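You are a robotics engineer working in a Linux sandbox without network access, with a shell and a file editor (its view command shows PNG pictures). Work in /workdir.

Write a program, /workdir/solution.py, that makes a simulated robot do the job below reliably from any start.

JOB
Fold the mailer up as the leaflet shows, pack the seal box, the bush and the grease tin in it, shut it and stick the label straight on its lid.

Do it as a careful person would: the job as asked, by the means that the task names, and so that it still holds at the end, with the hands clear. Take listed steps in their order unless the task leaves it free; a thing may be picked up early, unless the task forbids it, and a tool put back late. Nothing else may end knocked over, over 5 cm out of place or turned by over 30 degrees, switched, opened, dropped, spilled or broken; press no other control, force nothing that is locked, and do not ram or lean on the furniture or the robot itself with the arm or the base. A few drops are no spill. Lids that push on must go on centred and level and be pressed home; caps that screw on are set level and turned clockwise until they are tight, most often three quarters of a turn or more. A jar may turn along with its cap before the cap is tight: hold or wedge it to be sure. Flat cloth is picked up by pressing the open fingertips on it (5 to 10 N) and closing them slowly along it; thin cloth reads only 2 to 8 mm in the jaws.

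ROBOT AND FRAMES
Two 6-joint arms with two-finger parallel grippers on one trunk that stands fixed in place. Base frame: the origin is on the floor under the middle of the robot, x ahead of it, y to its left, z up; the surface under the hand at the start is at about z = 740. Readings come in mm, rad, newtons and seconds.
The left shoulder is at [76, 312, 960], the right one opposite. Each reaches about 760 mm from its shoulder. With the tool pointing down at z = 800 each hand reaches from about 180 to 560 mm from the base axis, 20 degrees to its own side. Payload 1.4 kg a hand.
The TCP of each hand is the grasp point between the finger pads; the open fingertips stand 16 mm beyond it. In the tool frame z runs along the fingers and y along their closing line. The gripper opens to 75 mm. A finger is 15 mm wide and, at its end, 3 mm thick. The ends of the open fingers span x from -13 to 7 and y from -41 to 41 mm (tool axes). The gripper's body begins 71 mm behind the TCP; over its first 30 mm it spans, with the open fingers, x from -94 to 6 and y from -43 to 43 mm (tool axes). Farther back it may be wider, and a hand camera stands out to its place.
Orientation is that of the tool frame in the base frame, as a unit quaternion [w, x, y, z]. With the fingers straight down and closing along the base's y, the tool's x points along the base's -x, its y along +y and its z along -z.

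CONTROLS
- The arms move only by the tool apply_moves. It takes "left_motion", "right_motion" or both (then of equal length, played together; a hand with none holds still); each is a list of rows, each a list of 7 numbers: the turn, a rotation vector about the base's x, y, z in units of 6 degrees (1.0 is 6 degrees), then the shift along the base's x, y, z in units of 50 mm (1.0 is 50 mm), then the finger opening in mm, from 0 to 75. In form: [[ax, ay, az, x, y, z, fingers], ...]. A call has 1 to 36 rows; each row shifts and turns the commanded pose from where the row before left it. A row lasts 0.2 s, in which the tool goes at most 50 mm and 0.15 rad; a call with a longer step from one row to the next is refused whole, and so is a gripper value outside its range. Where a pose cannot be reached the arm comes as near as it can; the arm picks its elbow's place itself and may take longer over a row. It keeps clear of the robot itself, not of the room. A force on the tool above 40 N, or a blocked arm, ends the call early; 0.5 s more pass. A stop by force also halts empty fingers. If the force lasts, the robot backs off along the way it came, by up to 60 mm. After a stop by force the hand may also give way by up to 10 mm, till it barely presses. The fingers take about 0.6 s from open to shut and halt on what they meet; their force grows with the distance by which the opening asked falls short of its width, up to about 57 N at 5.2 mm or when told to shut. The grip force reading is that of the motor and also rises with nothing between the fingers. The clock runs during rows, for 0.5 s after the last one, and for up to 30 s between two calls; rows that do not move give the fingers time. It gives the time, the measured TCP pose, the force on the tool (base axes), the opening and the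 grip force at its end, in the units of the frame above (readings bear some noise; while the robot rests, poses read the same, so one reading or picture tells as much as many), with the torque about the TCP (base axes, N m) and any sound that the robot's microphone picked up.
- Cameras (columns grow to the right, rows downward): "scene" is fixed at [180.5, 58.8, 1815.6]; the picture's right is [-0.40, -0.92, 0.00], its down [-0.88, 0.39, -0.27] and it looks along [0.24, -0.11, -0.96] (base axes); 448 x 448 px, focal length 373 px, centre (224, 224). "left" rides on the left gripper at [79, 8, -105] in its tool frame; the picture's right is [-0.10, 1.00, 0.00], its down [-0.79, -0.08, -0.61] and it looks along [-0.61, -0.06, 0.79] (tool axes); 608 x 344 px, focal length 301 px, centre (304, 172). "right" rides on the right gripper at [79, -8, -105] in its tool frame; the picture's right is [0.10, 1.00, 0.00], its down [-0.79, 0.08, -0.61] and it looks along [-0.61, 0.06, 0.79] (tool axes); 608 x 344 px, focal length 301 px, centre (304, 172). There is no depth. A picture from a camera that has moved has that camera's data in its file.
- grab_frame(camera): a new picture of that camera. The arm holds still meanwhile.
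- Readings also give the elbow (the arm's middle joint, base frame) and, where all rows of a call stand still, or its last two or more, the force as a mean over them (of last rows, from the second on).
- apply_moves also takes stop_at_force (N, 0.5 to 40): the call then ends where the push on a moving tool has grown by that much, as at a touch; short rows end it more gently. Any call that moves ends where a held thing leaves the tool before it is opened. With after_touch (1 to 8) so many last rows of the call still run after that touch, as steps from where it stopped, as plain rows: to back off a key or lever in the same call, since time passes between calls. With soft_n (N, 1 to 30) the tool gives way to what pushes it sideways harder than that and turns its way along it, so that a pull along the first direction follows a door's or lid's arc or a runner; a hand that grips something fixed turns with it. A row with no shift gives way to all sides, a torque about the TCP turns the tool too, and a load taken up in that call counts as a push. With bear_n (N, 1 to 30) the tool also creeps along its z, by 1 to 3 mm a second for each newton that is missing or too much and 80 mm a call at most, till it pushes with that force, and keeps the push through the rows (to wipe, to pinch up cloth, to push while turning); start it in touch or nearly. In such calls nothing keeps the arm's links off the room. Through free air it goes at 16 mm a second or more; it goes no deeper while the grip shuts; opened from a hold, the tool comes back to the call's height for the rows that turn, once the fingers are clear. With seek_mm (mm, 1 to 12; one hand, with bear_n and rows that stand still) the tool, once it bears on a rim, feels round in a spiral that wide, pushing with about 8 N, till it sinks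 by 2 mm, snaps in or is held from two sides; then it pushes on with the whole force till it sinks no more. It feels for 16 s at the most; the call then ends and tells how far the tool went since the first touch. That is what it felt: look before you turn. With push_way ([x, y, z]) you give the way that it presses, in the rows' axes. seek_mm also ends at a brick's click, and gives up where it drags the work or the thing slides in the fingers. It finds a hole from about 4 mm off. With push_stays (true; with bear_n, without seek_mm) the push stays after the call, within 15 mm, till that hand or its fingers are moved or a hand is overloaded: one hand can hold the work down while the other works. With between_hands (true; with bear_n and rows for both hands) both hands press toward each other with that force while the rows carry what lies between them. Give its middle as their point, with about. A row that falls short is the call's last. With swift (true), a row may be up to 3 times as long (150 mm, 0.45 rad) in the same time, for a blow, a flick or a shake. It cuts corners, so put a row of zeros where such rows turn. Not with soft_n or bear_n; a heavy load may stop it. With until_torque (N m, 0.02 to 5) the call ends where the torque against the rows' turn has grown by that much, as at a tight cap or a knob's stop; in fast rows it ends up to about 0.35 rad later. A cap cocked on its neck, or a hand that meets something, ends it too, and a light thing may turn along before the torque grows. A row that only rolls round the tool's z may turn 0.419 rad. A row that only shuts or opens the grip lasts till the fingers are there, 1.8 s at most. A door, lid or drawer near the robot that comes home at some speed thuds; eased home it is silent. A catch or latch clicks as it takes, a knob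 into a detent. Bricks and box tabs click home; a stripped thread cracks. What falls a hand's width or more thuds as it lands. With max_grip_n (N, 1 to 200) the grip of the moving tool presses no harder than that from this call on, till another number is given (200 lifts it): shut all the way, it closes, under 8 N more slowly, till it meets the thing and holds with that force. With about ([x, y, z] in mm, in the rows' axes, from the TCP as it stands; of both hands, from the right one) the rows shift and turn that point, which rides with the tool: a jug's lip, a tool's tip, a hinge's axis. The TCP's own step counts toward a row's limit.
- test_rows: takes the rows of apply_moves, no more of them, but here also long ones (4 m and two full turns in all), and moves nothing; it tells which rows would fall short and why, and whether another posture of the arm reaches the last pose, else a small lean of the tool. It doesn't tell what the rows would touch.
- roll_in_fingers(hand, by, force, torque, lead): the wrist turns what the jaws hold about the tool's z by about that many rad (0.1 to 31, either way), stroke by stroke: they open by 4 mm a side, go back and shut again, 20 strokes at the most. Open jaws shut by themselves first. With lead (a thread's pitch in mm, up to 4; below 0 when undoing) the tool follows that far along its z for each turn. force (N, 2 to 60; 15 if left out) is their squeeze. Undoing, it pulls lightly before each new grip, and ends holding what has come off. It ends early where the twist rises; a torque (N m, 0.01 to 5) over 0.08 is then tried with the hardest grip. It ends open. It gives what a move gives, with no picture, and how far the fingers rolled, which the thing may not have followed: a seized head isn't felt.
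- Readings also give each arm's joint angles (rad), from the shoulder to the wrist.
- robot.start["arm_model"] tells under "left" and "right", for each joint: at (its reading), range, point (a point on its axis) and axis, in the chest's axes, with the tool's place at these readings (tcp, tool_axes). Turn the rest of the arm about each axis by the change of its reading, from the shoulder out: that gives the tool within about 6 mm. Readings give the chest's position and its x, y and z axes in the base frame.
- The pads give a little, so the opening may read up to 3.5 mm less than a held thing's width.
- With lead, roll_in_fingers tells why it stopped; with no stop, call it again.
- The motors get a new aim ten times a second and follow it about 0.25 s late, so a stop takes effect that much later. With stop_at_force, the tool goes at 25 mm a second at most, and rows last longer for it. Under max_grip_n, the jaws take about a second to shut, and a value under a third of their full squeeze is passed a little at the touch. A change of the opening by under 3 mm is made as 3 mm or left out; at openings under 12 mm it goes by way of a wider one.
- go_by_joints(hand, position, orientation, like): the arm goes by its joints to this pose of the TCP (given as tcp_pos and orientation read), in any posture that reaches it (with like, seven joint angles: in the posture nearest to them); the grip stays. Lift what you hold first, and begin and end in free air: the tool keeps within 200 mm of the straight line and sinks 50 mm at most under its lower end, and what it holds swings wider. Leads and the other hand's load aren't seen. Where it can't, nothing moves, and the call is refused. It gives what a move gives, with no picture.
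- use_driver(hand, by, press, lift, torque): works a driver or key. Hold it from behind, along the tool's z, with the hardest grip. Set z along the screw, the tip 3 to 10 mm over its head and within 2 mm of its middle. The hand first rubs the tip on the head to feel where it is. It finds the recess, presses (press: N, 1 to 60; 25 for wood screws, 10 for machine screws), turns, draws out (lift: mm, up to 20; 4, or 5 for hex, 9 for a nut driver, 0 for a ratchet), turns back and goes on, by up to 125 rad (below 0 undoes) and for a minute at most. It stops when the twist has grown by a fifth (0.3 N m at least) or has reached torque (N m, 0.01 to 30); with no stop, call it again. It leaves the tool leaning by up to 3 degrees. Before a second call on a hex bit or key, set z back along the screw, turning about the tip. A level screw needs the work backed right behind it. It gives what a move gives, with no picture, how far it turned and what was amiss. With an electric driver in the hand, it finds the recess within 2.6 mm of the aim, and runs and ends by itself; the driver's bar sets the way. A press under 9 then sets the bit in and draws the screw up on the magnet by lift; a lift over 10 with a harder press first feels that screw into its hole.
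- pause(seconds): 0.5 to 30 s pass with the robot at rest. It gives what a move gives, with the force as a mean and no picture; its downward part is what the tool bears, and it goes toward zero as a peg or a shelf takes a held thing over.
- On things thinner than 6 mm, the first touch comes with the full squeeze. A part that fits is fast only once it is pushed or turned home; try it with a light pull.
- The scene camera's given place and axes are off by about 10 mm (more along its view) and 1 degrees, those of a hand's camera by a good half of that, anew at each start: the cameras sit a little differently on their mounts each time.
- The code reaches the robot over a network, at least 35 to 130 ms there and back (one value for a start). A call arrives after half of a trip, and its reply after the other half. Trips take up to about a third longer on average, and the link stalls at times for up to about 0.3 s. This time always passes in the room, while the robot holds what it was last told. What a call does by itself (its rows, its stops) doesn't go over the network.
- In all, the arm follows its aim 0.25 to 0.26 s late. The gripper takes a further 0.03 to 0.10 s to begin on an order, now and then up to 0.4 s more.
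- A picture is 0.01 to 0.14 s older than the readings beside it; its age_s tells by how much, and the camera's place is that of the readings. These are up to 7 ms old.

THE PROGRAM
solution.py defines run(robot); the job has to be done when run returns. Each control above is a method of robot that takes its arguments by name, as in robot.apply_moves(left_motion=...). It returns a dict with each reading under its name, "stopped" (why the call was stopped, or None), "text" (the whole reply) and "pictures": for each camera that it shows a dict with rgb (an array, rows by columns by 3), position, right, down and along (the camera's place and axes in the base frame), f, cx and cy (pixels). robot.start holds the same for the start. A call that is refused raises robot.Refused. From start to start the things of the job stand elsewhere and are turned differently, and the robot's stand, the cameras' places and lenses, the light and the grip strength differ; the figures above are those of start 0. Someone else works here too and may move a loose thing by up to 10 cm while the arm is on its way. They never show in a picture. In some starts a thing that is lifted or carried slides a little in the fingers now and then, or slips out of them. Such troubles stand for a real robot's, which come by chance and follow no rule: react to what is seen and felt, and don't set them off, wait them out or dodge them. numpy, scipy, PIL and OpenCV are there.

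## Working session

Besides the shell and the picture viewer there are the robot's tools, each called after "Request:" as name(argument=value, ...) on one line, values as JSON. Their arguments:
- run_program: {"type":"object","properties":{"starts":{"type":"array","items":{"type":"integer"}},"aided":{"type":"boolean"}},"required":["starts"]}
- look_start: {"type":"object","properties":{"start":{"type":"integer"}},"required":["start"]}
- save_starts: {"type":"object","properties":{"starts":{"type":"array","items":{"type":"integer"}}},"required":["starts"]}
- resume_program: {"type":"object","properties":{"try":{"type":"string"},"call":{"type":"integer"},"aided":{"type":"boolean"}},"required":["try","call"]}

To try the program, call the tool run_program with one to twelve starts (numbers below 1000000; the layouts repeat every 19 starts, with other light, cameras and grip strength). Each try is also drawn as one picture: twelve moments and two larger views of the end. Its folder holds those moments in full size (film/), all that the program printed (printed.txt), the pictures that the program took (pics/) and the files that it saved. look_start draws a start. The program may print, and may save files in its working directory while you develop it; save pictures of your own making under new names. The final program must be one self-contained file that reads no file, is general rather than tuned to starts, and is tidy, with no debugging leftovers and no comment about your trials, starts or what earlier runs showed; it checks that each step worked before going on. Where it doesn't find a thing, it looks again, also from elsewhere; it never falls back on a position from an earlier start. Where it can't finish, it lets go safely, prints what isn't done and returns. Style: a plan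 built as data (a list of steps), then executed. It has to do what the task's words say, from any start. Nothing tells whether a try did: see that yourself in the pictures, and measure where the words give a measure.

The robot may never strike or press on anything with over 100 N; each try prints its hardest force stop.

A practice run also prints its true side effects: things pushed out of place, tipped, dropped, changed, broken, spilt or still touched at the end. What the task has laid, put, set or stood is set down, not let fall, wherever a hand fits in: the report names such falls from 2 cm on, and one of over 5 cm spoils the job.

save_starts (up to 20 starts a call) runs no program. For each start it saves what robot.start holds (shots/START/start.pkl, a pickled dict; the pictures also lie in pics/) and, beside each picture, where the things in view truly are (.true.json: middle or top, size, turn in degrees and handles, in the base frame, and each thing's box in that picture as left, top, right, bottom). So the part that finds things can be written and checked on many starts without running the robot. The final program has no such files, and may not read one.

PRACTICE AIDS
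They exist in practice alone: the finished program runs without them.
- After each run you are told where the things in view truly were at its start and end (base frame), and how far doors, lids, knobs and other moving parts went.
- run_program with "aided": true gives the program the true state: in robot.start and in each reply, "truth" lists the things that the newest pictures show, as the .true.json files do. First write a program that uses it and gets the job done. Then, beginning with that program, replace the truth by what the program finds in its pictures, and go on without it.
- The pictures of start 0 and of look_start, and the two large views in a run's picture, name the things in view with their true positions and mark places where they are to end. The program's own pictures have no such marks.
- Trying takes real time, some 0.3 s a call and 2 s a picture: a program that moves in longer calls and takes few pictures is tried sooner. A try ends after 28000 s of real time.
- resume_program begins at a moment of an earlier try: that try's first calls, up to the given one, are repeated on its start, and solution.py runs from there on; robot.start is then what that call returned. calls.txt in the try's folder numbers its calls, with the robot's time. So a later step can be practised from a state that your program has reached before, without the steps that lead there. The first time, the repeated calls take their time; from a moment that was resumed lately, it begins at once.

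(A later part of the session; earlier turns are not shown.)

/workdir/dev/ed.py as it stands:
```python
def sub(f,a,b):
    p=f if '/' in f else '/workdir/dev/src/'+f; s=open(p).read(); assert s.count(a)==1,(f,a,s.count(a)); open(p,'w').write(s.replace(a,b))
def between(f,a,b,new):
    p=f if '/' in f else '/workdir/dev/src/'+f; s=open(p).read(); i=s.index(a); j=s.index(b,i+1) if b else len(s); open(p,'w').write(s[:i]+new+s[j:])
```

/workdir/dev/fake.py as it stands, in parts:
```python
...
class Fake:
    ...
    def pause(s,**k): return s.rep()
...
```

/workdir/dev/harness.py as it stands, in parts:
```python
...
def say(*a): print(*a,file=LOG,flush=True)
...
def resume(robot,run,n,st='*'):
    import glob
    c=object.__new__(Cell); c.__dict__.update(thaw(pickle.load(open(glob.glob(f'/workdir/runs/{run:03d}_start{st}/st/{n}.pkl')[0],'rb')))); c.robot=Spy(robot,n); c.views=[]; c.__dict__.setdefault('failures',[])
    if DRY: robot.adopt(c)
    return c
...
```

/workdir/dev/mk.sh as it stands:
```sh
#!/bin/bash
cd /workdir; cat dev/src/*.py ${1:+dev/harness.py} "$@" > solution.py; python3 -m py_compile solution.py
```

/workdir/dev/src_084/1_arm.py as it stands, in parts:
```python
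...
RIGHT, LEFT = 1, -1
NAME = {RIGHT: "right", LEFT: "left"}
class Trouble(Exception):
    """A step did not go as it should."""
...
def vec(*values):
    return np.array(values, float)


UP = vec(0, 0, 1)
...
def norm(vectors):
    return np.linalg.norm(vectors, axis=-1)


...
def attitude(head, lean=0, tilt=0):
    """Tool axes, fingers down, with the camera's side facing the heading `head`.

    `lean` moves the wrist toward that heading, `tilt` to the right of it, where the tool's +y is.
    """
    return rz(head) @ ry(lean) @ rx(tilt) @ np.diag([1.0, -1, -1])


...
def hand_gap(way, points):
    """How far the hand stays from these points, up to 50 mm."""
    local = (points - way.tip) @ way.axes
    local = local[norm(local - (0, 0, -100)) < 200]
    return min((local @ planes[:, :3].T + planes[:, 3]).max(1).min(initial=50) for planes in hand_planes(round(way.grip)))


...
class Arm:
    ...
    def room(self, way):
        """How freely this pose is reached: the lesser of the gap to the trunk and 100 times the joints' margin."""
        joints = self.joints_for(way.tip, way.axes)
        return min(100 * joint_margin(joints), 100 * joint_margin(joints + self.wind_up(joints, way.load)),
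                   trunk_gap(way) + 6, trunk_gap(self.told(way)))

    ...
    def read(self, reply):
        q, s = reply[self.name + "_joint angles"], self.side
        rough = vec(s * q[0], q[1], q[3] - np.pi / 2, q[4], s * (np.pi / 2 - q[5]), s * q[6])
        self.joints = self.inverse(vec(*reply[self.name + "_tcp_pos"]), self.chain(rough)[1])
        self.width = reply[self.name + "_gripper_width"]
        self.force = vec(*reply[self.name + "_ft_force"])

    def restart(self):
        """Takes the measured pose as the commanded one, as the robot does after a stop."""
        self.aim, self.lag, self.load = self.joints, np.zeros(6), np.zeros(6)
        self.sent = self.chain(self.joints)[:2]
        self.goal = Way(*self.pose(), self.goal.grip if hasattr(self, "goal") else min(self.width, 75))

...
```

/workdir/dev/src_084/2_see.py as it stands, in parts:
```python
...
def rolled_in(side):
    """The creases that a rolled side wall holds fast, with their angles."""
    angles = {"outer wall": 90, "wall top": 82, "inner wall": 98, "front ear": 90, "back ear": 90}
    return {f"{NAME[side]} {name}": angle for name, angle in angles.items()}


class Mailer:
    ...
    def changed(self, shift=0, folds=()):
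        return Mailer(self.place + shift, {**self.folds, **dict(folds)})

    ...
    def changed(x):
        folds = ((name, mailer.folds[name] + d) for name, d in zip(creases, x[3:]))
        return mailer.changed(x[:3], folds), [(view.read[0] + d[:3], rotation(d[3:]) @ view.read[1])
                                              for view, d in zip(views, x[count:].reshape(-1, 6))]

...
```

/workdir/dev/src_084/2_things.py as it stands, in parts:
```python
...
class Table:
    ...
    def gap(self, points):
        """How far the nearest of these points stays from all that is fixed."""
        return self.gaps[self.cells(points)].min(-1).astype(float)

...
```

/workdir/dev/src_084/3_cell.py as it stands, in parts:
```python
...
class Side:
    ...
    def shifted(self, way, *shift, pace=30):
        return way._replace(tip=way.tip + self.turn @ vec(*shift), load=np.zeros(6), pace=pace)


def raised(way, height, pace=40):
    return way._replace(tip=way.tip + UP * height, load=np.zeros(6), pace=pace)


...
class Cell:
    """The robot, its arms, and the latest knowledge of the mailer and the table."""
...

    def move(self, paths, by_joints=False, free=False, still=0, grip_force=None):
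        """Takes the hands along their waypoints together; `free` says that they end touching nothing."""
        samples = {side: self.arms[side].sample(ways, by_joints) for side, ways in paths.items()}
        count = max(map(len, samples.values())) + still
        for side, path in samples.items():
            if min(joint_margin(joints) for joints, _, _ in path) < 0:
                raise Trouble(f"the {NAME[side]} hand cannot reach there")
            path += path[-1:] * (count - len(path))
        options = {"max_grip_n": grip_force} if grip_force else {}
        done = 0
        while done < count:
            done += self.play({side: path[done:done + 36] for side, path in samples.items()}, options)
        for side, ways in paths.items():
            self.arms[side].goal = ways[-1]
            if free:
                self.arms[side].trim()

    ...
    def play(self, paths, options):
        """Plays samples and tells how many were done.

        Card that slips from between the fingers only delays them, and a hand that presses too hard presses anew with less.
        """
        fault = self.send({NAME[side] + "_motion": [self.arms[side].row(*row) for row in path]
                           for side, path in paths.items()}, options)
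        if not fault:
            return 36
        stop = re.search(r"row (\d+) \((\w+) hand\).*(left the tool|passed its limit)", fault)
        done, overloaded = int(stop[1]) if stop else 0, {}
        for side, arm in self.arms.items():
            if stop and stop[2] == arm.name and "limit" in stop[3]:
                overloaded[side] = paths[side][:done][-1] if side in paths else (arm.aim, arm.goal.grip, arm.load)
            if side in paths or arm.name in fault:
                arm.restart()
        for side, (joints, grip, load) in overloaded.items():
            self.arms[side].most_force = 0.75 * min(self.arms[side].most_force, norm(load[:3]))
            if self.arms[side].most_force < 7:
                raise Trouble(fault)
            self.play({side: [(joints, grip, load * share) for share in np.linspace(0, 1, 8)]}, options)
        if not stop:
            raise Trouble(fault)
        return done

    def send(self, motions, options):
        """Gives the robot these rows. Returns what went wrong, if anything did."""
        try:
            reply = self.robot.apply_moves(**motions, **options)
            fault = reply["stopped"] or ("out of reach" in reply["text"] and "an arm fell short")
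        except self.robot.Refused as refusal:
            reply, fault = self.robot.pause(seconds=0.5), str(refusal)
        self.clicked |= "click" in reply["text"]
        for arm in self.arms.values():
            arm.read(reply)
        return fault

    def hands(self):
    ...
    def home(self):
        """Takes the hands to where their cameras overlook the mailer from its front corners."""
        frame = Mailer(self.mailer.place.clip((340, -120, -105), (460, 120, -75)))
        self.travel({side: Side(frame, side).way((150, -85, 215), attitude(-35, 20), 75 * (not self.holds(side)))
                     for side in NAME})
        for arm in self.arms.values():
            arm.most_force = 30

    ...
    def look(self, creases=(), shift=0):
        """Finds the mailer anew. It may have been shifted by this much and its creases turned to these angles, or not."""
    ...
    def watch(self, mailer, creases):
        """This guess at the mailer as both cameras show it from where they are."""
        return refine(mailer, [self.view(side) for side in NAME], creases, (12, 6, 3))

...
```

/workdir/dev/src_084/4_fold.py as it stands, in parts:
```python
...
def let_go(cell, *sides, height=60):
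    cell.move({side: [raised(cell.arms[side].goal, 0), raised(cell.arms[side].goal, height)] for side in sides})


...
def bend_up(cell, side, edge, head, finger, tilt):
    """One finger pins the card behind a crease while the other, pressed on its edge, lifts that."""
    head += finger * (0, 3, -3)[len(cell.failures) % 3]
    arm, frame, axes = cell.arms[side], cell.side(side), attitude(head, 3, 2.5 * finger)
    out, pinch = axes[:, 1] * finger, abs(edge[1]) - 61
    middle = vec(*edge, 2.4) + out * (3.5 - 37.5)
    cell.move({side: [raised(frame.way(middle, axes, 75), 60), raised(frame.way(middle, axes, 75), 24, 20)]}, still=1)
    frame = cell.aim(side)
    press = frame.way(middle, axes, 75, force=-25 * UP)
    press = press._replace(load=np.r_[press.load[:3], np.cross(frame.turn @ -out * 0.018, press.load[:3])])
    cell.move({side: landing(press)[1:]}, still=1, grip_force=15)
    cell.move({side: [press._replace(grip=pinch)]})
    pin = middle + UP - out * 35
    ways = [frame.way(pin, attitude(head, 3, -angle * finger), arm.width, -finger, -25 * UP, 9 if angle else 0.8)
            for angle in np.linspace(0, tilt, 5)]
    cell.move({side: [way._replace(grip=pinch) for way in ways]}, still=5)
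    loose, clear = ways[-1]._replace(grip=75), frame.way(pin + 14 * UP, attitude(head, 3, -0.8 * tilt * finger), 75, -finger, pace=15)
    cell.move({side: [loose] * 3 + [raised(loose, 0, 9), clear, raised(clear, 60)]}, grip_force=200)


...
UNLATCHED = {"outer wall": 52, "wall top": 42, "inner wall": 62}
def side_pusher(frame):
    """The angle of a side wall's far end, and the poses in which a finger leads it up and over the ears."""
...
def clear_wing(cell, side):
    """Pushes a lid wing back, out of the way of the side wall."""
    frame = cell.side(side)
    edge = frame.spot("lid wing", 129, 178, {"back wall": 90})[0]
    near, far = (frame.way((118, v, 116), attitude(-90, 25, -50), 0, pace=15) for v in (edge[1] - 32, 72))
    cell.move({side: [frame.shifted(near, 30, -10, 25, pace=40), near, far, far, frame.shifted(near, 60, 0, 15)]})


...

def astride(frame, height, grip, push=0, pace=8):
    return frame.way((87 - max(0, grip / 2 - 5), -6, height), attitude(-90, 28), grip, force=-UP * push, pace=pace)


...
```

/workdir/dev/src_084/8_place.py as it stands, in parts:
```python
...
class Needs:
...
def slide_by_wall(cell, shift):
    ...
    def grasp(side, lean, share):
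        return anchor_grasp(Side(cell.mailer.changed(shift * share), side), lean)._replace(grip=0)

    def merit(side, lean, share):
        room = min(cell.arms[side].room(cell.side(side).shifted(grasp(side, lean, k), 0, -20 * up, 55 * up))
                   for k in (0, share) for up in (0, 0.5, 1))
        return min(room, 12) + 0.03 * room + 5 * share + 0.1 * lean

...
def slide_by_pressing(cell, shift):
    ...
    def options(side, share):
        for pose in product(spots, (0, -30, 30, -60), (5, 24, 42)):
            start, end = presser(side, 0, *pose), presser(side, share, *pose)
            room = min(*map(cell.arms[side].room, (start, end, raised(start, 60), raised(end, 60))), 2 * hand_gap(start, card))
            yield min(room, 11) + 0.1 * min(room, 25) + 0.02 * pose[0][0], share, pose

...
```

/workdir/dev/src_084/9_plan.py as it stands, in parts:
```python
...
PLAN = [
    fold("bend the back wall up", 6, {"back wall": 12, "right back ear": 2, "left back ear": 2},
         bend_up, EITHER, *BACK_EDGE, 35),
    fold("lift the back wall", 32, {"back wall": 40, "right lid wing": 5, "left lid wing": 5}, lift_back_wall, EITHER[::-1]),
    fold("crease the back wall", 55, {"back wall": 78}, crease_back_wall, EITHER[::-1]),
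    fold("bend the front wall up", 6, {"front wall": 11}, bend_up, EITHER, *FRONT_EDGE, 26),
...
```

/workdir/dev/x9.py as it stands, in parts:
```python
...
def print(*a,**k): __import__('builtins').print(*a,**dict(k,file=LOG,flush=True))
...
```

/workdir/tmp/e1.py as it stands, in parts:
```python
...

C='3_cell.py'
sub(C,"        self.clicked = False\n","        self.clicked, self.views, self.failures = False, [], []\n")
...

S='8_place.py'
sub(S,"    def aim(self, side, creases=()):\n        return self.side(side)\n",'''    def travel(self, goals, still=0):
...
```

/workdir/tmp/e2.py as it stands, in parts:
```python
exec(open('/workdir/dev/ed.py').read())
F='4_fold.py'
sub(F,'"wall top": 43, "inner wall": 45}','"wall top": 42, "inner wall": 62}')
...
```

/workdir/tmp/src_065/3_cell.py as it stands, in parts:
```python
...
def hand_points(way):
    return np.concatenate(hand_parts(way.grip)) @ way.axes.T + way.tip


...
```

```bash
cd /workdir; cat > tmp/e.py <<'E'
exec(open('/workdir/dev/ed.py').read())
between('3_cell.py','        stop = re.search(r"row','    def send(','''        stop = re.search(r"row (\\d+) \\((\\w+) hand\\).*(left the tool|passed its limit)", fault)
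        if stop and "limit" in stop[3]:
            self.press_anew({side: path[:int(stop[1])][-1] for side, path in paths.items()}, stop[2], fault)
        else:
            for side, arm in self.arms.items():
                if side in paths or arm.name in fault:
                    arm.restart()
        if not stop:
            raise Trouble(fault)
        return int(stop[1])

    def press_anew(self, samples, name, fault):
        """After an overload of this hand has made both go slack: winds them up again, that one less."""
        goals = {side: arm.goal for side, arm in self.arms.items()}
        samples = {side: samples.get(side, (arm.aim, arm.goal.grip, arm.load)) for side, arm in self.arms.items()}
        self.take(self.robot.pause(seconds=0.8))
        for side, arm in self.arms.items():
            arm.restart()
            if arm.name == name:
                arm.most_force = 0.8 * min(arm.most_force, norm(samples[side][2][:3]))
        if min(arm.most_force for arm in self.arms.values()) < 7:
            raise Trouble(fault)
        self.play({side: [(joints, grip, load * share) for share in np.linspace(0, 1, 8)]
                   for side, (joints, grip, load) in samples.items()}, {})
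        for side, arm in self.arms.items():
            arm.goal = goals[side]

''')
sub('3_cell.py','''        self.clicked |= "click" in reply["text"]
        for arm in self.arms.values():
            arm.read(reply)
        return fault
''','''        self.take(reply)
        return fault

    def take(self, reply):
        self.clicked |= "click" in reply["text"]
        for arm in self.arms.values():
            arm.read(reply)
''')
sub('4_fold.py','''    loose, clear = ways[-1]._replace(grip=75), frame.way(pin + 14 * UP, attitude(head, 3, -0.8 * tilt * finger), 75, -finger, pace=15)
    cell.move({side: [loose] * 3 + [raised(loose, 0, 9), clear, raised(clear, 60)]}, grip_force=200)''',
'''    loose = ways[-1]._replace(grip=75, load=0.55 * ways[-1].load)
    clear = frame.way(pin + 14 * UP, attitude(head, 3, -0.8 * tilt * finger), 75, -finger, pace=15)
    cell.move({side: [loose] * 2 + [raised(loose, 0, 9), clear, raised(clear, 60)]}, grip_force=200)''')
between('4_fold.py','def astride(',None,'''def astride(frame, height, grip, push=0, tilt=0, pace=8):
    """The pose in which one fingertip is at the outer wall at this height and the other beyond the wall's top."""
    return frame.way((87 + min(grip / 2, 5), -6 + 0.3 * tilt, height), attitude(-90, 28 + 0.16 * tilt, tilt), grip, -1,
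                     (tilt / 16, 0, -push), pace)


def roll_side(cell, side):
    """Rolls a side wall, half raised or sprung back from an earlier try, over the ears, and latches it.

    On the way a slanting pad presses the wall's top well down, so that its crease drives the tabs into their slots.
    """
    frame, first = cell.side(side), -side not in cell.mailer.walled
    start, pusher = side_pusher(frame)
    way = partial(astride, frame)
    (press_ears if first else hold_front_wall)(cell, -side)
    if first and side not in cell.mailer.walled:
        clear_wing(cell, side)
    if side in cell.mailer.walled:
        over = frame.shifted(way(40, 44), 12, 0, 0, pace=12)
        cell.move({side: [raised(over, 60), over]})
    else:
        if frame.folds["wall top"] + frame.folds["inner wall"] > 85:
            entry = way(44, 66, tilt=-32)
            cell.move({side: [frame.shifted(entry, 48, 0, 50), frame.shifted(entry, 48, 0, 0), entry]})
        else:
            cell.move({side: [raised(pusher(start, 14), 40), pusher(start, 14)]})
            sweep(cell, side, pusher, start, 195, 1, 4, 20)
        cell.move({side: [way(34, 48, 2, -25), way(19, 40, 4, -50)]})
        cell.move({side: [way(17, 40, 24, -50)]}, still=12)
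        cell.move({side: [way(19, 40, 3, -50), way(30, 42, 2, -25), way(28, 33, 2)]})
    cell.mailer = cell.mailer.changed(folds={f"{NAME[side]} {name}": angle for name, angle in UNLATCHED.items()})
    latch_side(cell, side, way)
    let_go(cell, side, height=70)
    (let_go if first else free_front_wall)(cell, -side)


def latch_side(cell, side, way):
    """Squeezes the inner wall's tabs across the floor, then draws them down into their slots with a light grip."""
    for height, force in ((10, 20), (24, 9), (14, 35), (24, 11), (14, 50), (24, 13)):
        cell.move({side: [way(height, 28, 5 * (height < 20)), way(height, 28)]}, grip_force=200)
        cell.move({side: [way(height, 0)]}, still=5, grip_force=force)
        if 32 < cell.arms[side].width < 64:
            raise Trouble("the inner wall has not gone over the ears")
        if height > 10 and not cell.clicked:
            low = way(max(10, height - 10), 0, 1.8 * min(force, 9), pace=3)
            cell.move({side: [way(height, 0)] * 2 + [low] * 2 + [raised(low, 0)]}, grip_force=min(force, 10))
        cell.move({side: [cell.arms[side].goal._replace(grip=22)]}, still=2, grip_force=200)
        if cell.clicked:
            break
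''')
sub('8_place.py','''            room = min(*map(cell.arms[side].room, (start, end, raised(start, 60), raised(end, 60))), 2 * hand_gap(start, card))''',
'''            room = min(cell.room(side, start, end, raised(start, 60), raised(end, 60)), 2 * hand_gap(start, card))''')
sub('8_place.py','''        room = min(cell.arms[side].room(cell.side(side).shifted(grasp(side, lean, k), 0, -20 * up, 55 * up))
                   for k in (0, share) for up in (0, 0.5, 1))''','''        room = cell.room(side, *(cell.side(side).shifted(grasp(side, lean, k), 0, -20 * up, 55 * up)
                                 for k in (0, share) for up in (0, 0.5, 1)))''')
sub('3_cell.py','''    def move(self, paths''','''    def room(self, side, *ways):
        """How freely a hand takes all these poses, within its arm's reach and off what stands on the table."""
        return min(min(self.arms[side].room(way), self.table.gap(hand_points(way)) - 4) for way in ways)

    def move(self, paths''')
E
python3 tmp/e.py; cat > dev/x10.py <<'E'
@guard
def run(robot):
    c=resume(robot,84,441,13); c.home()
    st=[s for s in PLAN if s.title.startswith('roll the right')][0]
    global sweep; _s=sweep
    def sweep(*a): r=_s(*a); watch(c,['front wall','back wall']+list(rolled_in(RIGHT)),(RIGHT,LEFT)); return r
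    roll_side(c,RIGHT); Cell.move=traced2; c.look(st.creases); say(st.check(c))
E
dev/mk.sh dev/x9.py dev/x10.py; N=12 dev/lg.py 84 13:438:500
```

```text
#### 13 
441 at [460 83 -89] err [0 1 0] sh 0.89 fw=/73 rlw=0/1 row=50/49 rwt=6/8 riw=1/1
=441 t=811 raise right outer wall ok
442 go (1,) [17]
aim l [1 -1 -1] 0.1
449 watch fw=81.7/81.5 bw=85.6/85.9 w 75 33
452 watch fw=86.8/86.8 bw=89.4/88.4 w 75 26
455 watch fw=89.5/89.9 bw=91.4/90.3 w 75 21
499 at [458 88 -89] err [0 -1 0] sh 0.88 fw=/74 bw=/81 rfe=90/90 rbe=90/96 rlw=-5/-5 row=51/50 rwt=50/42 riw=66/74
=499 t=909 roll right inner wall in FAILED
499 slide [456 101 -87] [450 35 -96]
```

Request:
resume_program(try="runs/084_start13", call=441, aided=true)

```text
start 13: the program ran to its end; ended at 938 s after 115 calls; force stops 0; side effects: none; picture: runs/085_start13/film.png
truly, at the start (base frame, mm): mailer middle [260.0, 97.0, 741.0], turned -83.0 degrees; seal box middle [537.0, 340.0, 748.0], turned -95.0 degrees; mailer inside top [263.0, 97.0, 743.0], turned -83.0 degrees; bush middle [351.0, 343.0, 749.0], turned 130.0 degrees; grease tin middle [421.0, 273.0, 749.0], turned -163.0 degrees; label middle [384.0, -376.0, 815.0], turned -127.0 degrees; mailer right outer wall middle [274.0, -23.0, 741.0], turned to -0.0 degrees (shut 90.0, open 0.0); mailer right wall top middle [278.0, -55.0, 741.0], turned to 0.0 degrees (shut 90.0, open 0.0); mailer right inner wall middle [282.0, -87.0, 741.0], turned to 0.0 degrees (shut 90.0, open 0.0); mailer right front ear middle [192.0, -23.0, 741.0], turned to -0.0 degrees (shut 90.0, open 0.0); mailer right back ear middle [355.0, -3.0, 741.0], turned to 0.0 degrees (shut 90.0, open 0.0); mailer left inner wall middle [237.0, 281.0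, 741.0], turned to 0.0 degrees (shut 90.0, open 0.0); mailer left back ear middle [327.0, 217.0, 741.0], turned to 0.0 degrees (shut 90.0, open 0.0); mailer left wall top middle [241.0, 249.0, 741.0], turned to 0.0 degrees (shut 90.0, open 0.0); mailer front wall middle [177.0, 87.0, 741.0], turned to 0.0 degrees (shut 90.0, open 0.0); mailer left lid wing middle [412.0, 218.0, 741.0], turned to 0.0 degrees (shut 90.0, open 0.0)
truly, at the end (base frame, mm): mailer middle [458.0, 88.0, 741.0], turned -89.0 degrees; seal box middle [399.0, 485.0, 748.0], turned -158.0 degrees; mailer inside top [462.0, 88.0, 743.0], turned -89.0 degrees; grease tin middle [540.0, 502.0, 749.0], turned -154.0 degrees; label middle [384.0, -376.0, 815.0], turned -127.0 degrees; mailer left lid wing middle [526.0, 190.0, 852.0], turned to 7.0 degrees (shut 90.0, open 0.0); mailer right lid wing middle [535.0, -11.0, 852.0], turned to -3.8 degrees (shut 90.0, open 0.0); mailer right wall top middle [461.0, -39.0, 791.0], turned to 53.7 degrees (shut 90.0, open 0.0); mailer right inner wall middle [461.0, -10.0, 801.0], turned to 61.8 degrees (shut 90.0, open 0.0); mailer left front ear middle [417.0, 171.0, 775.0], turned to 98.0 degrees (shut 90.0, open 0.0); mailer left back ear middle [492.0, 172.0, 773.0], turned to 99.1 degrees (shut 90.0, open 0.0); mailer right outer wall middle [461.0, -22.0, 765.0], turned to 50.9 degrees (shut 90.0, open 0.0); mailer tuck flap middle [544.0, 90.0, 928.0], turned to -0.7 degrees (shut 90.0, open 0.0); mailer right front ear middle [422.0, -1.0, 775.0], turned to 89.5 degrees (shut 90.0, open 0.0); mailer right back ear middle [495.0, 1.0, 773.0], turned to 89.5 degrees (shut 90.0, open 0.0); mailer left wall top middle [455.0, 241.0, 742.0], turned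 to 0.3 degrees (shut 90.0, open 0.0)
truly, parts that move: mailer right outer wall turns from 90 (shut) to 0 (open) degrees: -0 at the start, -0 to 91 on the way, 50.9 at the end; mailer right wall top turns from 90 (shut) to 0 (open) degrees: 0 at the start, -0.2 to 98.4 on the way, 53.7 at the end; mailer right inner wall turns from 90 (shut) to 0 (open) degrees: 0 at the start, 0 to 111 on the way, 61.8 at the end; mailer right front ear turns from 90 (shut) to 0 (open) degrees: -0 at the start, -0 to 165 on the way, 89.5 at the end; mailer right back ear turns from 90 (shut) to 0 (open) degrees: 0 at the start, -5.6 to 172 on the way, 89.5 at the end; mailer left inner wall turns from 90 (shut) to 0 (open) degrees: 0 at the start, 0 to 0.1 on the way, 0.1 at the end; mailer left back ear turns from 90 (shut) to 0 (open) degrees: 0 at the start, -11.9 to 172 on the way, 99.1 at the end; mailer left wall top turns from 90 (shut) to 0 (open) degrees: 0 at the start, -0.1 to 0.3 on the way, 0.3 at the end
```

```bash
cd /workdir; cat runs/085*/log.txt | cut -c1-170
```

```text
   aim l [ 0.6 -0.5 -1.2] -0.0
   449 watch fw=81.6/83.7 bw=85.0/86.4 w 75 33
   452 watch fw=86.6/86.7 bw=88.9/88.2 w 75 26
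   455 watch fw=89.7/90.1 bw=90.9/89.8 w 75 21
468 r [ 77 -23  33] w 38 bw=91 row=88 rwt=98 riw=31 rfe=90 rbe=91 ([459.0, 85.0, 741.0], -89.0, 0)
471 r [ 81 -29  20] w 39 fw=90 bw=91 row=88 rwt=98 riw=37 rfe=89 rbe=89 ([459.0, 85.0, 741.0], -89.0, 0)
474 r [ 76 -17  23] w 31 fw=91 bw=91 row=89 rwt=98 riw=54 rfe=89 rbe=89 ([458.0, 86.0, 741.0], -89.0, 0)
477 r [ 78 -13  14] w 27 fw=91 bw=91 row=89 rwt=98 riw=63 rfe=89 rbe=90 ([459.0, 86.0, 741.0], -89.0, 0)
480 r [ 80 -13  14] w 21 fw=91 bw=91 row=89 rwt=84 riw=82 rfe=89 rbe=89 ([459.0, 86.0, 741.0], -89.0, 0)
483 r [ 79 -13  15] w 23 fw=91 bw=91 row=89 rwt=82 riw=84 rfe=89 rbe=89 ([459.0, 86.0, 741.0], -89.0, 0)
486 r [ 77 -10  24] w 26 fw=91 bw=91 row=89 rwt=82 riw=76 rfe=89 rbe=89 ([459.0, 86.0, 741.0], -89.0, 0)
489 r [81 -9 24] w 19 fw=91 bw=91 row=90 rwt=83 riw=83 rfe=90 rbe=90 ([459.0, 86.0, 742.0], -89.0, 0)
492 r [81 -8 17] w 20 fw=91 bw=91 row=89 rwt=81 riw=86 rfe=90 rbe=90 ([459.0, 86.0, 742.0], -89.0, 0)
495 r [80 -8 16] w 22 fw=91 bw=91 row=89 rwt=83 riw=82 rfe=90 rbe=90 ([459.0, 86.0, 741.0], -89.0, 0)
498 r [ 77 -10   9] w 28 fw=91 bw=91 row=89 rwt=85 riw=77 rfe=90 rbe=90 ([459.0, 86.0, 741.0], -89.0, 0)
501 r [ 84 -10   9] w 9 fw=91 bw=91 row=90 rwt=69 riw=111 rfe=90 rbe=90 ([459.0, 87.0, 742.0], -89.0, 0)
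504 r [ 85 -10   9] w 9 fw=91 bw=91 row=90 rwt=70 riw=110 rfe=90 rbe=90 ([459.0, 87.0, 741.0], -89.0, 0)
507 r [ 85 -10   8] w 22 fw=91 bw=91 row=90 rwt=70 riw=103 rfe=90 rbe=90 ([459.0, 87.0, 741.0], -89.0, 0)
510 r [78 -8 22] w 28 fw=91 bw=91 row=89 rwt=71 riw=91 rfe=90 rbe=90 ([459.0, 87.0, 741.0], -89.0, 0)
513 r [83 -6 23] w 13 fw=91 bw=91 row=90 rwt=71 riw=104 rfe=90 rbe=90 ([459.0, 87.0, 741.0], -89.0, 0)
516 r [84 -8  6] w 9 fw=91 bw=91 row=90 rwt=70 riw=110 rfe=90 rbe=90 ([458.0, 87.0, 741.0], -89.0, 0)
519 r [85 -7  6] w 22 fw=91 bw=91 row=90 rwt=70 riw=104 rfe=90 rbe=90 ([458.0, 87.0, 741.0], -89.0, 0)
522 r [78 -8 12] w 28 fw=91 bw=92 row=89 rwt=71 riw=94 rfe=90 rbe=90 ([458.0, 87.0, 741.0], -89.0, 0)
525 r [84 -6 13] w 8 fw=91 bw=91 row=90 rwt=69 riw=111 rfe=90 rbe=90 ([459.0, 88.0, 742.0], -89.0, 0)
528 r [83 -6  6] w 9 fw=91 bw=91 row=90 rwt=70 riw=110 rfe=90 rbe=90 ([459.0, 88.0, 742.0], -89.0, 0)
531 r [85 -6  6] w 22 fw=91 bw=91 row=90 rwt=69 riw=105 rfe=90 rbe=90 ([459.0, 88.0, 741.0], -89.0, 0)
534 r [76 -7 23] w 28 fw=91 bw=92 row=89 rwt=70 riw=90 rfe=90 rbe=90 ([459.0, 88.0, 741.0], -89.0, 0)
537 r [83 -6 26] w 13 fw=91 bw=91 row=90 rwt=71 riw=103 rfe=90 rbe=90 ([458.0, 88.0, 741.0], -89.0, 0)
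540 r [84 -7  5] w 9 fw=91 bw=91 row=90 rwt=69 riw=111 rfe=90 rbe=90 ([458.0, 88.0, 742.0], -89.0, 0)
543 r [84 -7  6] w 22 fw=91 bw=91 row=90 rwt=70 riw=104 rfe=90 rbe=90 ([458.0, 88.0, 741.0], -89.0, 0)
546 r [87 -6 83] w 22 bw=92 row=88 rwt=70 riw=82 rfe=90 rbe=90 ([458.0, 88.0, 741.0], -89.0, 0)
549 l [-66   1 113] w 23 fw=75 row=51 rwt=54 riw=62 rfe=90 rbe=90 ([458.0, 88.0, 741.0], -89.0, 0)
   556 at [458  88 -89] err [ 0.2 -0.7  0.4] share 0.88 fw=-99/75 bw=-99/80 rfe=90/90 rbe=90/97 rlw=-4/-3 row=51/50 rwt=54/42 riw=62/74 
False
```

```bash
cd /workdir; sed -n '/^CARD/,/^class View/p' dev/src/2_see.py | head -50; for s in 2 3 4 5 6 7 9 11 13 15 18; do echo "## $s"; python3 - $s <<'E'
import sys,re
L=open(f'/workdir/runs/084_start{sys.argv[1]}/log.txt').read().split('\n'); T=open(f'/workdir/runs/084_start{sys.argv[1]}/trace.txt').read().split('\n')
w='';ck='';prev=0;k=0
for l in L:
    if 'watch' in l: w=l.split('watch')[1]
    if 'click' in l: ck+=l.split()[1]+' '
    m=re.match(r'== call (\d+)',l)
    if m:
        n=int(m[1])
        if 'roll' in l and k<2:
            k+=1
            q=[t for t in T if t and prev<int(t.split()[0])<=n and re.search(r'latch_side:(5|10) [RL]',t)]
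            print(l[l.index('roll')+9:][:5],l[-6:],w,'click',ck,'|',' '.join(f"{t.split()[0]}:z{t.split()[6]}w{t.split()[-3]}g{t.split()[-1]}" for t in q[:5]))
        prev=n;w='';ck=''
E
done
```

```text
CARD, PIXELS_PER_POINT = 2.6, 25
Panel = namedtuple("Panel", "parent hinge out corners")


def mailer_panels():
    """The blank's panels: what each hangs on, a point of its crease, the way out from it, its outline."""
    def both(half):
        return half + [(-u, v) for u, v in half[::-1]]

    def flip(corners, u_sign, v_sign=1):
        return [(u * u_sign, v * v_sign) for u, v in corners][::u_sign * v_sign]

    def strip(u0, half0, u1, half1):
        return [(u0, -half0), (u1, -half1), (u1, half1), (u0, half0)]

    ear = [(87.3, 57), (130, 57.5), (136.6, 61), (136.6, 94.8), (111.7, 109), (87.3, 110.6)]
    wing = [(80, 114.5), (86.8, 116.7), (98.5, 122), (109, 131.3), (119, 143.8), (129.1, 159.8),
            (129.2, 193.8), (80, 211.1)]
    tuck = [(74.8, 218.3), (74.8, 249.4), (72.8, 257.6), (68.5, 264.1), (62.5, 268.7), (54.1, 270.9)]
    panels = {
        "floor": Panel(None, (0, 54), (0, -1), both([(90.8, -54), (90.8, 54)])),
        "front wall": Panel("floor", (0, -54), (0, -1),
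                            both([(4, -102), (9, -106), (11, -112.5), (87.3, -112.5), (87.3, -54)])),
        "back wall": Panel("floor", (0, 54), (0, 1), both([(87.3, 54), (87.3, 113)])),
        "lid": Panel("back wall", (0, 113), (0, 1), both([(80, 113), (80, 218.3)])),
        "tuck flap": Panel("lid", (0, 218.3), (0, 1), both(tuck)),
    }
    for s, side in NAME.items():
        for name, parent, u, corners in (
                ("front ear", "front wall", 87.3, flip(ear, 1, -1)),
                ("back ear", "back wall", 87.3, ear),
                ("lid wing", "lid", 80, wing),
                ("outer wall", "floor", 90.8, strip(90.8, 55.3, 150, 55.3)),
                ("wall top", side + " outer wall", 150, strip(150, 51.3, 156.6, 51)),
                ("inner wall", side + " wall top", 156.6, strip(156.6, 51, 212.4, 48.2))):
            panels[f"{side} {name}"] = Panel(parent, (s * u, 0), (s, 0), flip(corners, s))
    return panels


PANELS = mailer_panels()
RASTER_ORIGIN = vec(220, 120)


def blank_raster():
    """The flat blank at 1 px per mm, each panel filled with its number."""
    raster = np.full((400, 440), -1, np.int16)
    for number, panel in enumerate(PANELS.values()):
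        cv2.fillPoly(raster, [np.round(panel.corners + RASTER_ORIGIN).astype(np.int32)], number)
    return raster

## 2
right  in ok  fw=89.4/88.9 bw=90.2/89.3 w 75 27 click 464  | 
left   in ok  click 525  | 
## 3
## 4
right  in ok  fw=90.9/90.0 bw=90.6/89.7 w 75 19 click 338  | 
left   in ok  click 413  | 
## 5
right FAILED  fw=89.9/90.0 bw=91.0/89.7 w 75 24 click  | 
right FAILED  fw=89.0/89.6 bw=90.7/89.0 w 75 25 click  | 
## 6
right  in ok  fw=91.2/90.6 bw=89.4/89.7 w 75 25 click 538  | 
left   in ok  click 611  | 
## 7
## 9
right  in ok  fw=91.1/90.4 bw=91.0/90.7 w 75 21 click 460  | 
left   in ok  click 536  | 
## 11
right  in ok  fw=88.7/88.7 bw=89.6/88.6 w 75 26 click 421  | 
left   in ok  click 484  | 
## 13
right FAILED  fw=89.5/89.9 bw=91.4/90.3 w 75 21 click  | 
right FAILED  fw=90.8/90.6 bw=90.5/89.4 w 75 25 click  | 
## 15
right  in ok  fw=89.9/90.1 bw=87.5/88.5 w 75 27 click 520  | 
left   in ok  click 578  | 
## 18
right  in ok  fw=90.7/90.7 bw=91.0/89.2 w 75 25 click 405  | 
left   in ok  click 480  | 
```

```bash
cd /workdir; cat > dev/lt.py <<'E'
#!/usr/bin/env python3
import sys,re
for s in sys.argv[2:]:
  d=f'/workdir/runs/{int(sys.argv[1]):03d}_start{s}/'
  L=open(d+'log.txt').read().split('\n'); T=open(d+'trace.txt').read().split('\n')
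  w='';ck=[];prev=0;k=0
  for l in L+['== call 9999 roll the end     ']:
    if 'watch' in l: w=' '.join(x.split('/')[0][3:] for x in l.split()[2:4])
    if 'click' in l: ck.append(l.split()[1])
    m=re.match(r'== call (\d+)',l)
    if m:
        n=int(m[1])
        if 'roll' in l and k<3:
            k+=1
            q=[t.split() for t in T if t and prev<int(t.split()[0])<=n and re.search(r'latch_side:(5|10)\S* [RL]',t)]
            if q: print(s,l[l.index('roll')+9:][:1],l[-2:],w,'|',' '.join(f"u{t[4]}z{t[6]}w{t[-3]}g{t[-1]}"+'*'*(t[0] in ck)+'+'*(str(int(t[0])+1) in ck) for t in q[:7]))
        prev=n;w='';ck=[]
E
chmod +x dev/lt.py; dev/lt.py 84 2 3 4 5 6 7 9 11 13 15 18
```

```text
2 r ok 89.4 90.2 | u84z8w9g29 u84z30w9g23+ u87z21w9g24*
2 l ok  | u-86z13w9g32 u-87z29w9g28+ u-89z24w9g28*
3 e    91.6 92.6 | u87z6w10g23 u85z25w15g5 u82z6w12g6 u93z3w11g6 u94z10w8g43 u95z2w9g11 u95z22w10g13
4 r ok 90.9 90.6 | u82z17w19g24 u84z30w18g8 u86z21w18g12 u86z17w9g44 u89z12w9g44 u87z29w9g28* u91z24w9g28
4 l ok  | u-87z12w9g28 u-88z29w9g10* u-88z11w9g11
5 r ED 89.9 91.0 | u86z9w9g33 u86z30w10g8 u88z2w9g5 u85z14w9g41 u86z7w9g41 u85z30w9g36 u86z23w9g35
5 r ED 89.0 90.7 | u89z55w20g24 u86z31w0g44 u96z5w0g44 u83z19w2g57 u82z5w3g11 u91z23w2g12 u94z16w3g12
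5 r ED 91.3 91.7 | u71z20w0g44 u81z31w0g0 u77z12w0g0 u82z19w0g2 u84z11w0g3 u87z29w0g26 u99z2w0g26
6 r ok 91.2 89.4 | u87z15w9g40 u83z28w16g9 u85z2w14g6 u90z10w9g42 u90z6w9g42 u90z22w9g14+ u90z19w9g14*
6 l ok  | u-88z13w9g40 u-87z29w9g11* u-89z4w9g11
7 e    92.4 92.5 | u83z8w12g24 u82z29w15g8 u80z8w13g9 u96z5w12g5 u95z10w8g42 u96z5w8g42 u96z22w10g8
9 r ok 91.1 91.0 | u86z16w9g38 u87z29w9g11+ u88z2w9g10*
9 l ok  | u-88z9w9g36 u-86z28w13g6 u-88z2w9g28 u-87z17w9g41+ u-88z1w9g10*
11 r ok 88.7 89.6 | u87z19w9g32 u86z29w13g8 u87z4w12g9 u87z15w9g41 u87z8w9g41 u87z28w10g14+ u87z4w9g9*
11 l ok  | u-86z8w9g24 u-87z28w9g10+ u-89z3w9g10*
13 r ED 89.5 91.4 | u86z6w8g38 u86z28w12g6 u89z2w9g6 u86z12w8g42 u89z8w8g42 u85z29w12g7 u88z6w9g12
13 r ED 90.8 90.5 | u85z6w9g33 u85z29w10g5 u88z23w9g28 u85z13w9g41 u87z9w8g41 u85z29w9g13 u87z5w9g11
13 r ED 91.7 88.3 | u85z6w8g39 u84z28w12g7 u87z2w9g7 u84z10w8g41 u87z5w8g42 u84z28w9g9 u87z2w9g10
15 r ok 89.9 87.5 | u87z9w9g34 u85z28w14g6 u89z2w13g6 u87z14w9g41 u89z2w9g10 u86z28w9g31 u89z22w9g31+
15 l ok  | u-86z15w9g28 u-87z30w9g26* u-90z19w9g27
18 r ok 90.7 91.0 | u86z13w9g34 u87z28w9g19 u89z21w9g21+
18 l ok  | u-89z7w9g32 u-87z26w14g7 u-87z3w12g11 u-89z14w9g38+ u-88z3w9g10*
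```

```bash
cd /workdir; sed -i "s/\['now'\]:.0f}\" for k in names if 'mailer '+k in T\],m and (m\['centre'\],m\['yaw'\],m\['tilt'\]))/['now']:.1f}\" for k in names if 'mailer '+k in T],'g',round(cell.robot.last[ar.name+'_grasp_force']),'F',(-cell.mailer.axes.T@ar.force).round().astype(int),m and np.r_[m['centre'],m['yaw'],m['tilt']].astype(int))/" dev/harness.py; cat > dev/x10.py <<'E'
def latch_side(cell,side,way):
    f=cell.side(side)
    def P(w,*F,T=0): return w._replace(load=np.r_[f.turn@vec(*F),f.turn@vec(0,-T,0)*side])
    cell.move({side:[way(10,28,5),way(10,28)]},grip_force=200)
    watch(cell,list(rolled_in(RIGHT)),(RIGHT,))
    cell.move({side:[way(10,0)]},still=5,grip_force=45)
    cell.move({side:[way(10,22)]*3+[way(34,22)]*3},grip_force=200)
    w=way(34,0)
    cell.move({side:[w]},still=5,grip_force=25)
    for F,T in ((0,0,-15),0),((0,0,-28),0),((-5,0,-28),0),((-5,0,-28),.5),((4,0,-28),0),((4,0,-28),-.4),((0,0,0),0):
        say(F,T); cell.move({side:[P(w,*F,T=T)]},still=3)
        if cell.clicked: break
    cell.move({side:[way(34,22)]*3},grip_force=200)
@guard
def run(robot):
    c=resume(robot,84,441,13); c.home()
    st=[s for s in PLAN if s.title.startswith('roll the right')][0]
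    roll_side(c,RIGHT); Cell.move=traced2
E
dev/mk.sh dev/x9.py dev/x10.py
```

```text
(no output)
```

Request:
resume_program(try="runs/084_start13", call=441, aided=true)

```text
start 13: the program ran to its end; ended at 886 s after 44 calls; force stops 0; side effects: none; picture: runs/086_start13/film.png
truly, at the start (base frame, mm): mailer middle [260.0, 97.0, 741.0], turned -83.0 degrees; seal box middle [537.0, 340.0, 748.0], turned -95.0 degrees; mailer inside top [263.0, 97.0, 743.0], turned -83.0 degrees; bush middle [351.0, 343.0, 749.0], turned 130.0 degrees; grease tin middle [421.0, 273.0, 749.0], turned -163.0 degrees; label middle [384.0, -376.0, 815.0], turned -127.0 degrees; mailer right outer wall middle [274.0, -23.0, 741.0], turned to -0.0 degrees (shut 90.0, open 0.0); mailer right wall top middle [278.0, -55.0, 741.0], turned to 0.0 degrees (shut 90.0, open 0.0); mailer right inner wall middle [282.0, -87.0, 741.0], turned to 0.0 degrees (shut 90.0, open 0.0); mailer right front ear middle [192.0, -23.0, 741.0], turned to -0.0 degrees (shut 90.0, open 0.0); mailer right back ear middle [355.0, -3.0, 741.0], turned to 0.0 degrees (shut 90.0, open 0.0); mailer left inner wall middle [237.0, 281.0, 741.0], turned to 0.0 degrees (shut 90.0, open 0.0); mailer left back ear middle [327.0, 217.0, 741.0], turned to 0.0 degrees (shut 90.0, open 0.0); mailer left wall top middle [241.0, 249.0, 741.0], turned to 0.0 degrees (shut 90.0, open 0.0); mailer front wall middle [177.0, 87.0, 741.0], turned to 0.0 degrees (shut 90.0, open 0.0); mailer left lid wing middle [412.0, 218.0, 741.0], turned to 0.0 degrees (shut 90.0, open 0.0)
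truly, at the end (base frame, mm): mailer middle [460.0, 81.0, 741.0], turned -88.0 degrees; seal box middle [399.0, 485.0, 748.0], turned -158.0 degrees; mailer inside top [464.0, 81.0, 743.0], turned -88.0 degrees; grease tin middle [540.0, 502.0, 749.0], turned -154.0 degrees; label middle [384.0, -376.0, 815.0], turned -127.0 degrees; mailer left lid wing middle [512.0, 184.0, 853.0], turned to 7.0 degrees (shut 90.0, open 0.0); mailer right wall top middle [463.0, -6.0, 801.0], turned to 85.3 degrees (shut 90.0, open 0.0); mailer right lid wing middle [522.0, -18.0, 853.0], turned to -1.3 degrees (shut 90.0, open 0.0); mailer right inner wall middle [463.0, -3.0, 772.0], turned to 93.9 degrees (shut 90.0, open 0.0); mailer right outer wall middle [463.0, -10.0, 771.0], turned to 89.5 degrees (shut 90.0, open 0.0); mailer lid middle [518.0, 83.0, 853.0], turned to -0.6 degrees (shut 90.0, open 0.0); mailer left back ear middle [488.0, 166.0, 770.0], turned to 98.7 degrees (shut 90.0, open 0.0); mailer left front ear middle [425.0, 167.0, 771.0], turned to 92.3 degrees (shut 90.0, open 0.0); mailer tuck flap middle [522.0, 84.0, 931.0], turned to -0.7 degrees (shut 90.0, open 0.0); mailer front wall middle [404.0, 79.0, 771.0], turned to 87.5 degrees (shut 90.0, open 0.0); mailer back wall middle [515.0, 83.0, 771.0], turned to 88.0 degrees (shut 90.0, open 0.0)
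truly, parts that move: mailer right outer wall turns from 90 (shut) to 0 (open) degrees: -0 at the start, -0 to 90.5 on the way, 89.5 at the end; mailer right wall top turns from 90 (shut) to 0 (open) degrees: 0 at the start, 0 to 97.8 on the way, 85.3 at the end; mailer right inner wall turns from 90 (shut) to 0 (open) degrees: 0 at the start, 0 to 106.5 on the way, 93.9 at the end; mailer right front ear turns from 90 (shut) to 0 (open) degrees: -0 at the start, -0 to 95 on the way, 89.5 at the end; mailer right back ear turns from 90 (shut) to 0 (open) degrees: 0 at the start, 0 to 93.3 on the way, 89.5 at the end; mailer left inner wall turns from 90 (shut) to 0 (open) degrees: 0 at the start, 0 to 0.1 on the way, 0.1 at the end; mailer left back ear turns from 90 (shut) to 0 (open) degrees: 0 at the start, 0 to 106.9 on the way, 98.7 at the end; mailer left wall top turns from 90 (shut) to 0 (open) degrees: 0 at the start, 0 to 0.3 on the way, 0.3 at the end
```

```bash
cd /workdir; cat runs/086*/log.txt | cut -c1-170
```

```text
   aim l [ 1.9 -1.  -1.2] -0.1
   449 watch fw=81.0/80.8 bw=85.3/86.9 w 75 33
   452 watch fw=85.1/84.7 bw=86.2/86.4 w 75 29
   455 watch fw=91.2/90.6 bw=91.0/90.1 w 75 20
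  !! 466 ['stopped in row 18 (right hand): the held thing left the tool; the commanded pose is now the measured one']
  !! 469 ['stopped in row 5 (right hand): the held thing left the tool; the commanded pose is now the measured one']
471 r [86 -9  8] w 9 row=89.8 rwt=73.7 riw=106.5 rfe=89.5 rbe=89.5 g 42 F [1 0 0] [463  86 742 -87   0]
473 r [83 -6 32] w 22 row=89.7 rwt=75.7 riw=103.4 rfe=89.6 rbe=89.5 g 0 F [ 0 -1  1] [463  85 741 -87   0]
475 r [88 -6 32] w 9 row=89.7 rwt=76.8 riw=103.5 rfe=89.5 rbe=89.5 g 30 F [-1  1  1] [463  84 742 -87   0]
(0, 0, -15) 0
477 r [90 -9 29] w 9 row=89.7 rwt=77.1 riw=103.2 rfe=89.5 rbe=89.5 g 29 F [ -1   2 -21] [463  84 741 -87   0]
(0, 0, -28) 0
  !! 478 ['heard: click, click']
479 r [ 94 -15  19] w 9 row=90.1 rwt=84.3 riw=96.1 rfe=89.6 rbe=89.6 g 30 F [  0   2 -34] [463  84 742 -87   0]
481 r [86 -9 29] w 22 row=89.5 rwt=85.3 riw=93.9 rfe=89.5 rbe=89.5 g 0 F [-1 -1  0] [460  79 741 -87   0]
483 r [ 81  -5 103] w 22 row=89.5 rwt=85.3 riw=93.9 rfe=89.5 rbe=89.5 g 0 F [0 0 1] [460  81 741 -88   0]
485 l [-61   5 110] w 21 row=89.5 rwt=85.3 riw=93.9 rfe=89.5 rbe=89.5 g 0 F [0 2 0] [460  81 741 -88   0]
```

```bash
cd /workdir; grep -h click runs/084*/log.txt | sed 's/.*heard//' | sort | uniq -c; sed -n '1p;$p' runs/085_start13/calls.txt; cat > tmp/e.py <<'E'
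exec(open('/workdir/dev/ed.py').read())
between('4_fold.py','def latch_side(',None,'''def latch_side(cell, side, way):
    """Squeezes the inner wall's tabs across the floor, and presses them down into their slots."""
    for height, force in ((16, 45), (32, 25), (22, 50), (32, 18), (26, 30)):
        cell.move({side: [way(height, 28, 5 * (height < 20)), way(height, 28)]})
        cell.move({side: [way(height, 0)]}, still=5, grip_force=force)
        if 32 < cell.arms[side].width < 64:
            raise Trouble("the inner wall has not gone over the ears")
        if cell.arms[side].width < 14:
            cell.move({side: [way(height, 0, 27)] * 6 + [way(height, 0)]})
        cell.move({side: [way(height, 22)]}, still=2, grip_force=200)
        if cell.clicked:
            break
''')
E
python3 tmp/e.py; cat > dev/x10.py <<'E'
@guard
def run(robot):
    c=resume(robot,84,441,13); c.take(robot.start); c.clicked=False
    for a in c.arms.values(): a.restart()
    c.arms[RIGHT].goal=c.arms[RIGHT].goal._replace(grip=22)
    watch(c,['front wall','back wall']+list(rolled_in(RIGHT))[:3],(RIGHT,))
    latch_side(c,RIGHT,partial(astride,c.side(RIGHT)))
E
dev/mk.sh dev/x9.py dev/x10.py
```

```text
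     14 : click, click']
1 2.6 s apply_moves
556 938.1 s grab_frame
```

Request:
resume_program(try="runs/085_start13", call=507, aided=true)

```text
start 13: the program ran to its end; ended at 942 s after 40 calls; force stops 0; side effects: pk mailer right inner is still touched; pk mailer left front ear is still touched; pk mailer left back ear is still touched; picture: runs/087_start13/film.png
truly, at the start (base frame, mm): mailer middle [260.0, 97.0, 741.0], turned -83.0 degrees; seal box middle [537.0, 340.0, 748.0], turned -95.0 degrees; mailer inside top [263.0, 97.0, 743.0], turned -83.0 degrees; bush middle [351.0, 343.0, 749.0], turned 130.0 degrees; grease tin middle [421.0, 273.0, 749.0], turned -163.0 degrees; label middle [384.0, -376.0, 815.0], turned -127.0 degrees; mailer right outer wall middle [274.0, -23.0, 741.0], turned to -0.0 degrees (shut 90.0, open 0.0); mailer right wall top middle [278.0, -55.0, 741.0], turned to 0.0 degrees (shut 90.0, open 0.0); mailer right inner wall middle [282.0, -87.0, 741.0], turned to 0.0 degrees (shut 90.0, open 0.0); mailer right front ear middle [192.0, -23.0, 741.0], turned to -0.0 degrees (shut 90.0, open 0.0); mailer right back ear middle [355.0, -3.0, 741.0], turned to 0.0 degrees (shut 90.0, open 0.0); mailer left inner wall middle [237.0, 281.0, 741.0], turned to 0.0 degrees (shut 90.0, open 0.0); mailer left back ear middle [327.0, 217.0, 741.0], turned to 0.0 degrees (shut 90.0, open 0.0); mailer left wall top middle [241.0, 249.0, 741.0], turned to 0.0 degrees (shut 90.0, open 0.0); mailer front wall middle [177.0, 87.0, 741.0], turned to 0.0 degrees (shut 90.0, open 0.0); mailer left lid wing middle [412.0, 218.0, 741.0], turned to 0.0 degrees (shut 90.0, open 0.0)
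truly, at the end (base frame, mm): mailer middle [459.0, 88.0, 741.0], turned -88.0 degrees; mailer inside top [463.0, 88.0, 743.0], turned -88.0 degrees; grease tin middle [540.0, 502.0, 749.0], turned -154.0 degrees; label middle [384.0, -376.0, 815.0], turned -127.0 degrees; mailer right inner wall middle [461.0, 9.0, 774.0], turned to 99.3 degrees (shut 90.0, open 0.0); mailer right outer wall middle [462.0, -3.0, 771.0], turned to 89.2 degrees (shut 90.0, open 0.0); mailer right wall top middle [461.0, 0.0, 802.0], turned to 69.8 degrees (shut 90.0, open 0.0); mailer right front ear middle [432.0, 0.0, 769.0], turned to 89.5 degrees (shut 90.0, open 0.0); mailer left back ear middle [488.0, 167.0, 769.0], turned to 114.4 degrees (shut 90.0, open 0.0); mailer left front ear middle [425.0, 167.0, 769.0], turned to 110.1 degrees (shut 90.0, open 0.0); mailer left outer wall middle [455.0, 209.0, 742.0], turned to 0.5 degrees (shut 90.0, open 0.0); mailer left lid wing middle [505.0, 191.0, 853.0], turned to 7.0 degrees (shut 90.0, open 0.0); mailer back wall middle [512.0, 90.0, 771.0], turned to 91.4 degrees (shut 90.0, open 0.0); mailer right lid wing middle [515.0, -11.0, 853.0], turned to -3.8 degrees (shut 90.0, open 0.0); mailer front wall middle [405.0, 87.0, 771.0], turned to 91.3 degrees (shut 90.0, open 0.0); mailer lid middle [511.0, 90.0, 853.0], turned to -0.9 degrees (shut 90.0, open 0.0)
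truly, parts that move: mailer right outer wall turns from 90 (shut) to 0 (open) degrees: -0 at the start, -0 to 90.5 on the way, 89.2 at the end; mailer right wall top turns from 90 (shut) to 0 (open) degrees: 0 at the start, 0 to 98.4 on the way, 69.8 at the end; mailer right inner wall turns from 90 (shut) to 0 (open) degrees: 0 at the start, 0 to 111.4 on the way, 99.3 at the end; mailer right front ear turns from 90 (shut) to 0 (open) degrees: -0 at the start, -0 to 95 on the way, 89.5 at the end; mailer right back ear turns from 90 (shut) to 0 (open) degrees: 0 at the start, 0 to 93.5 on the way, 89.5 at the end; mailer left inner wall turns from 90 (shut) to 0 (open) degrees: 0 at the start, 0 to 0.1 on the way, 0.1 at the end; mailer left back ear turns from 90 (shut) to 0 (open) degrees: 0 at the start, 0 to 114.4 on the way, 114.4 at the end; mailer left wall top turns from 90 (shut) to 0 (open) degrees: 0 at the start, 0 to 0.3 on the way, 0.3 at the end
```

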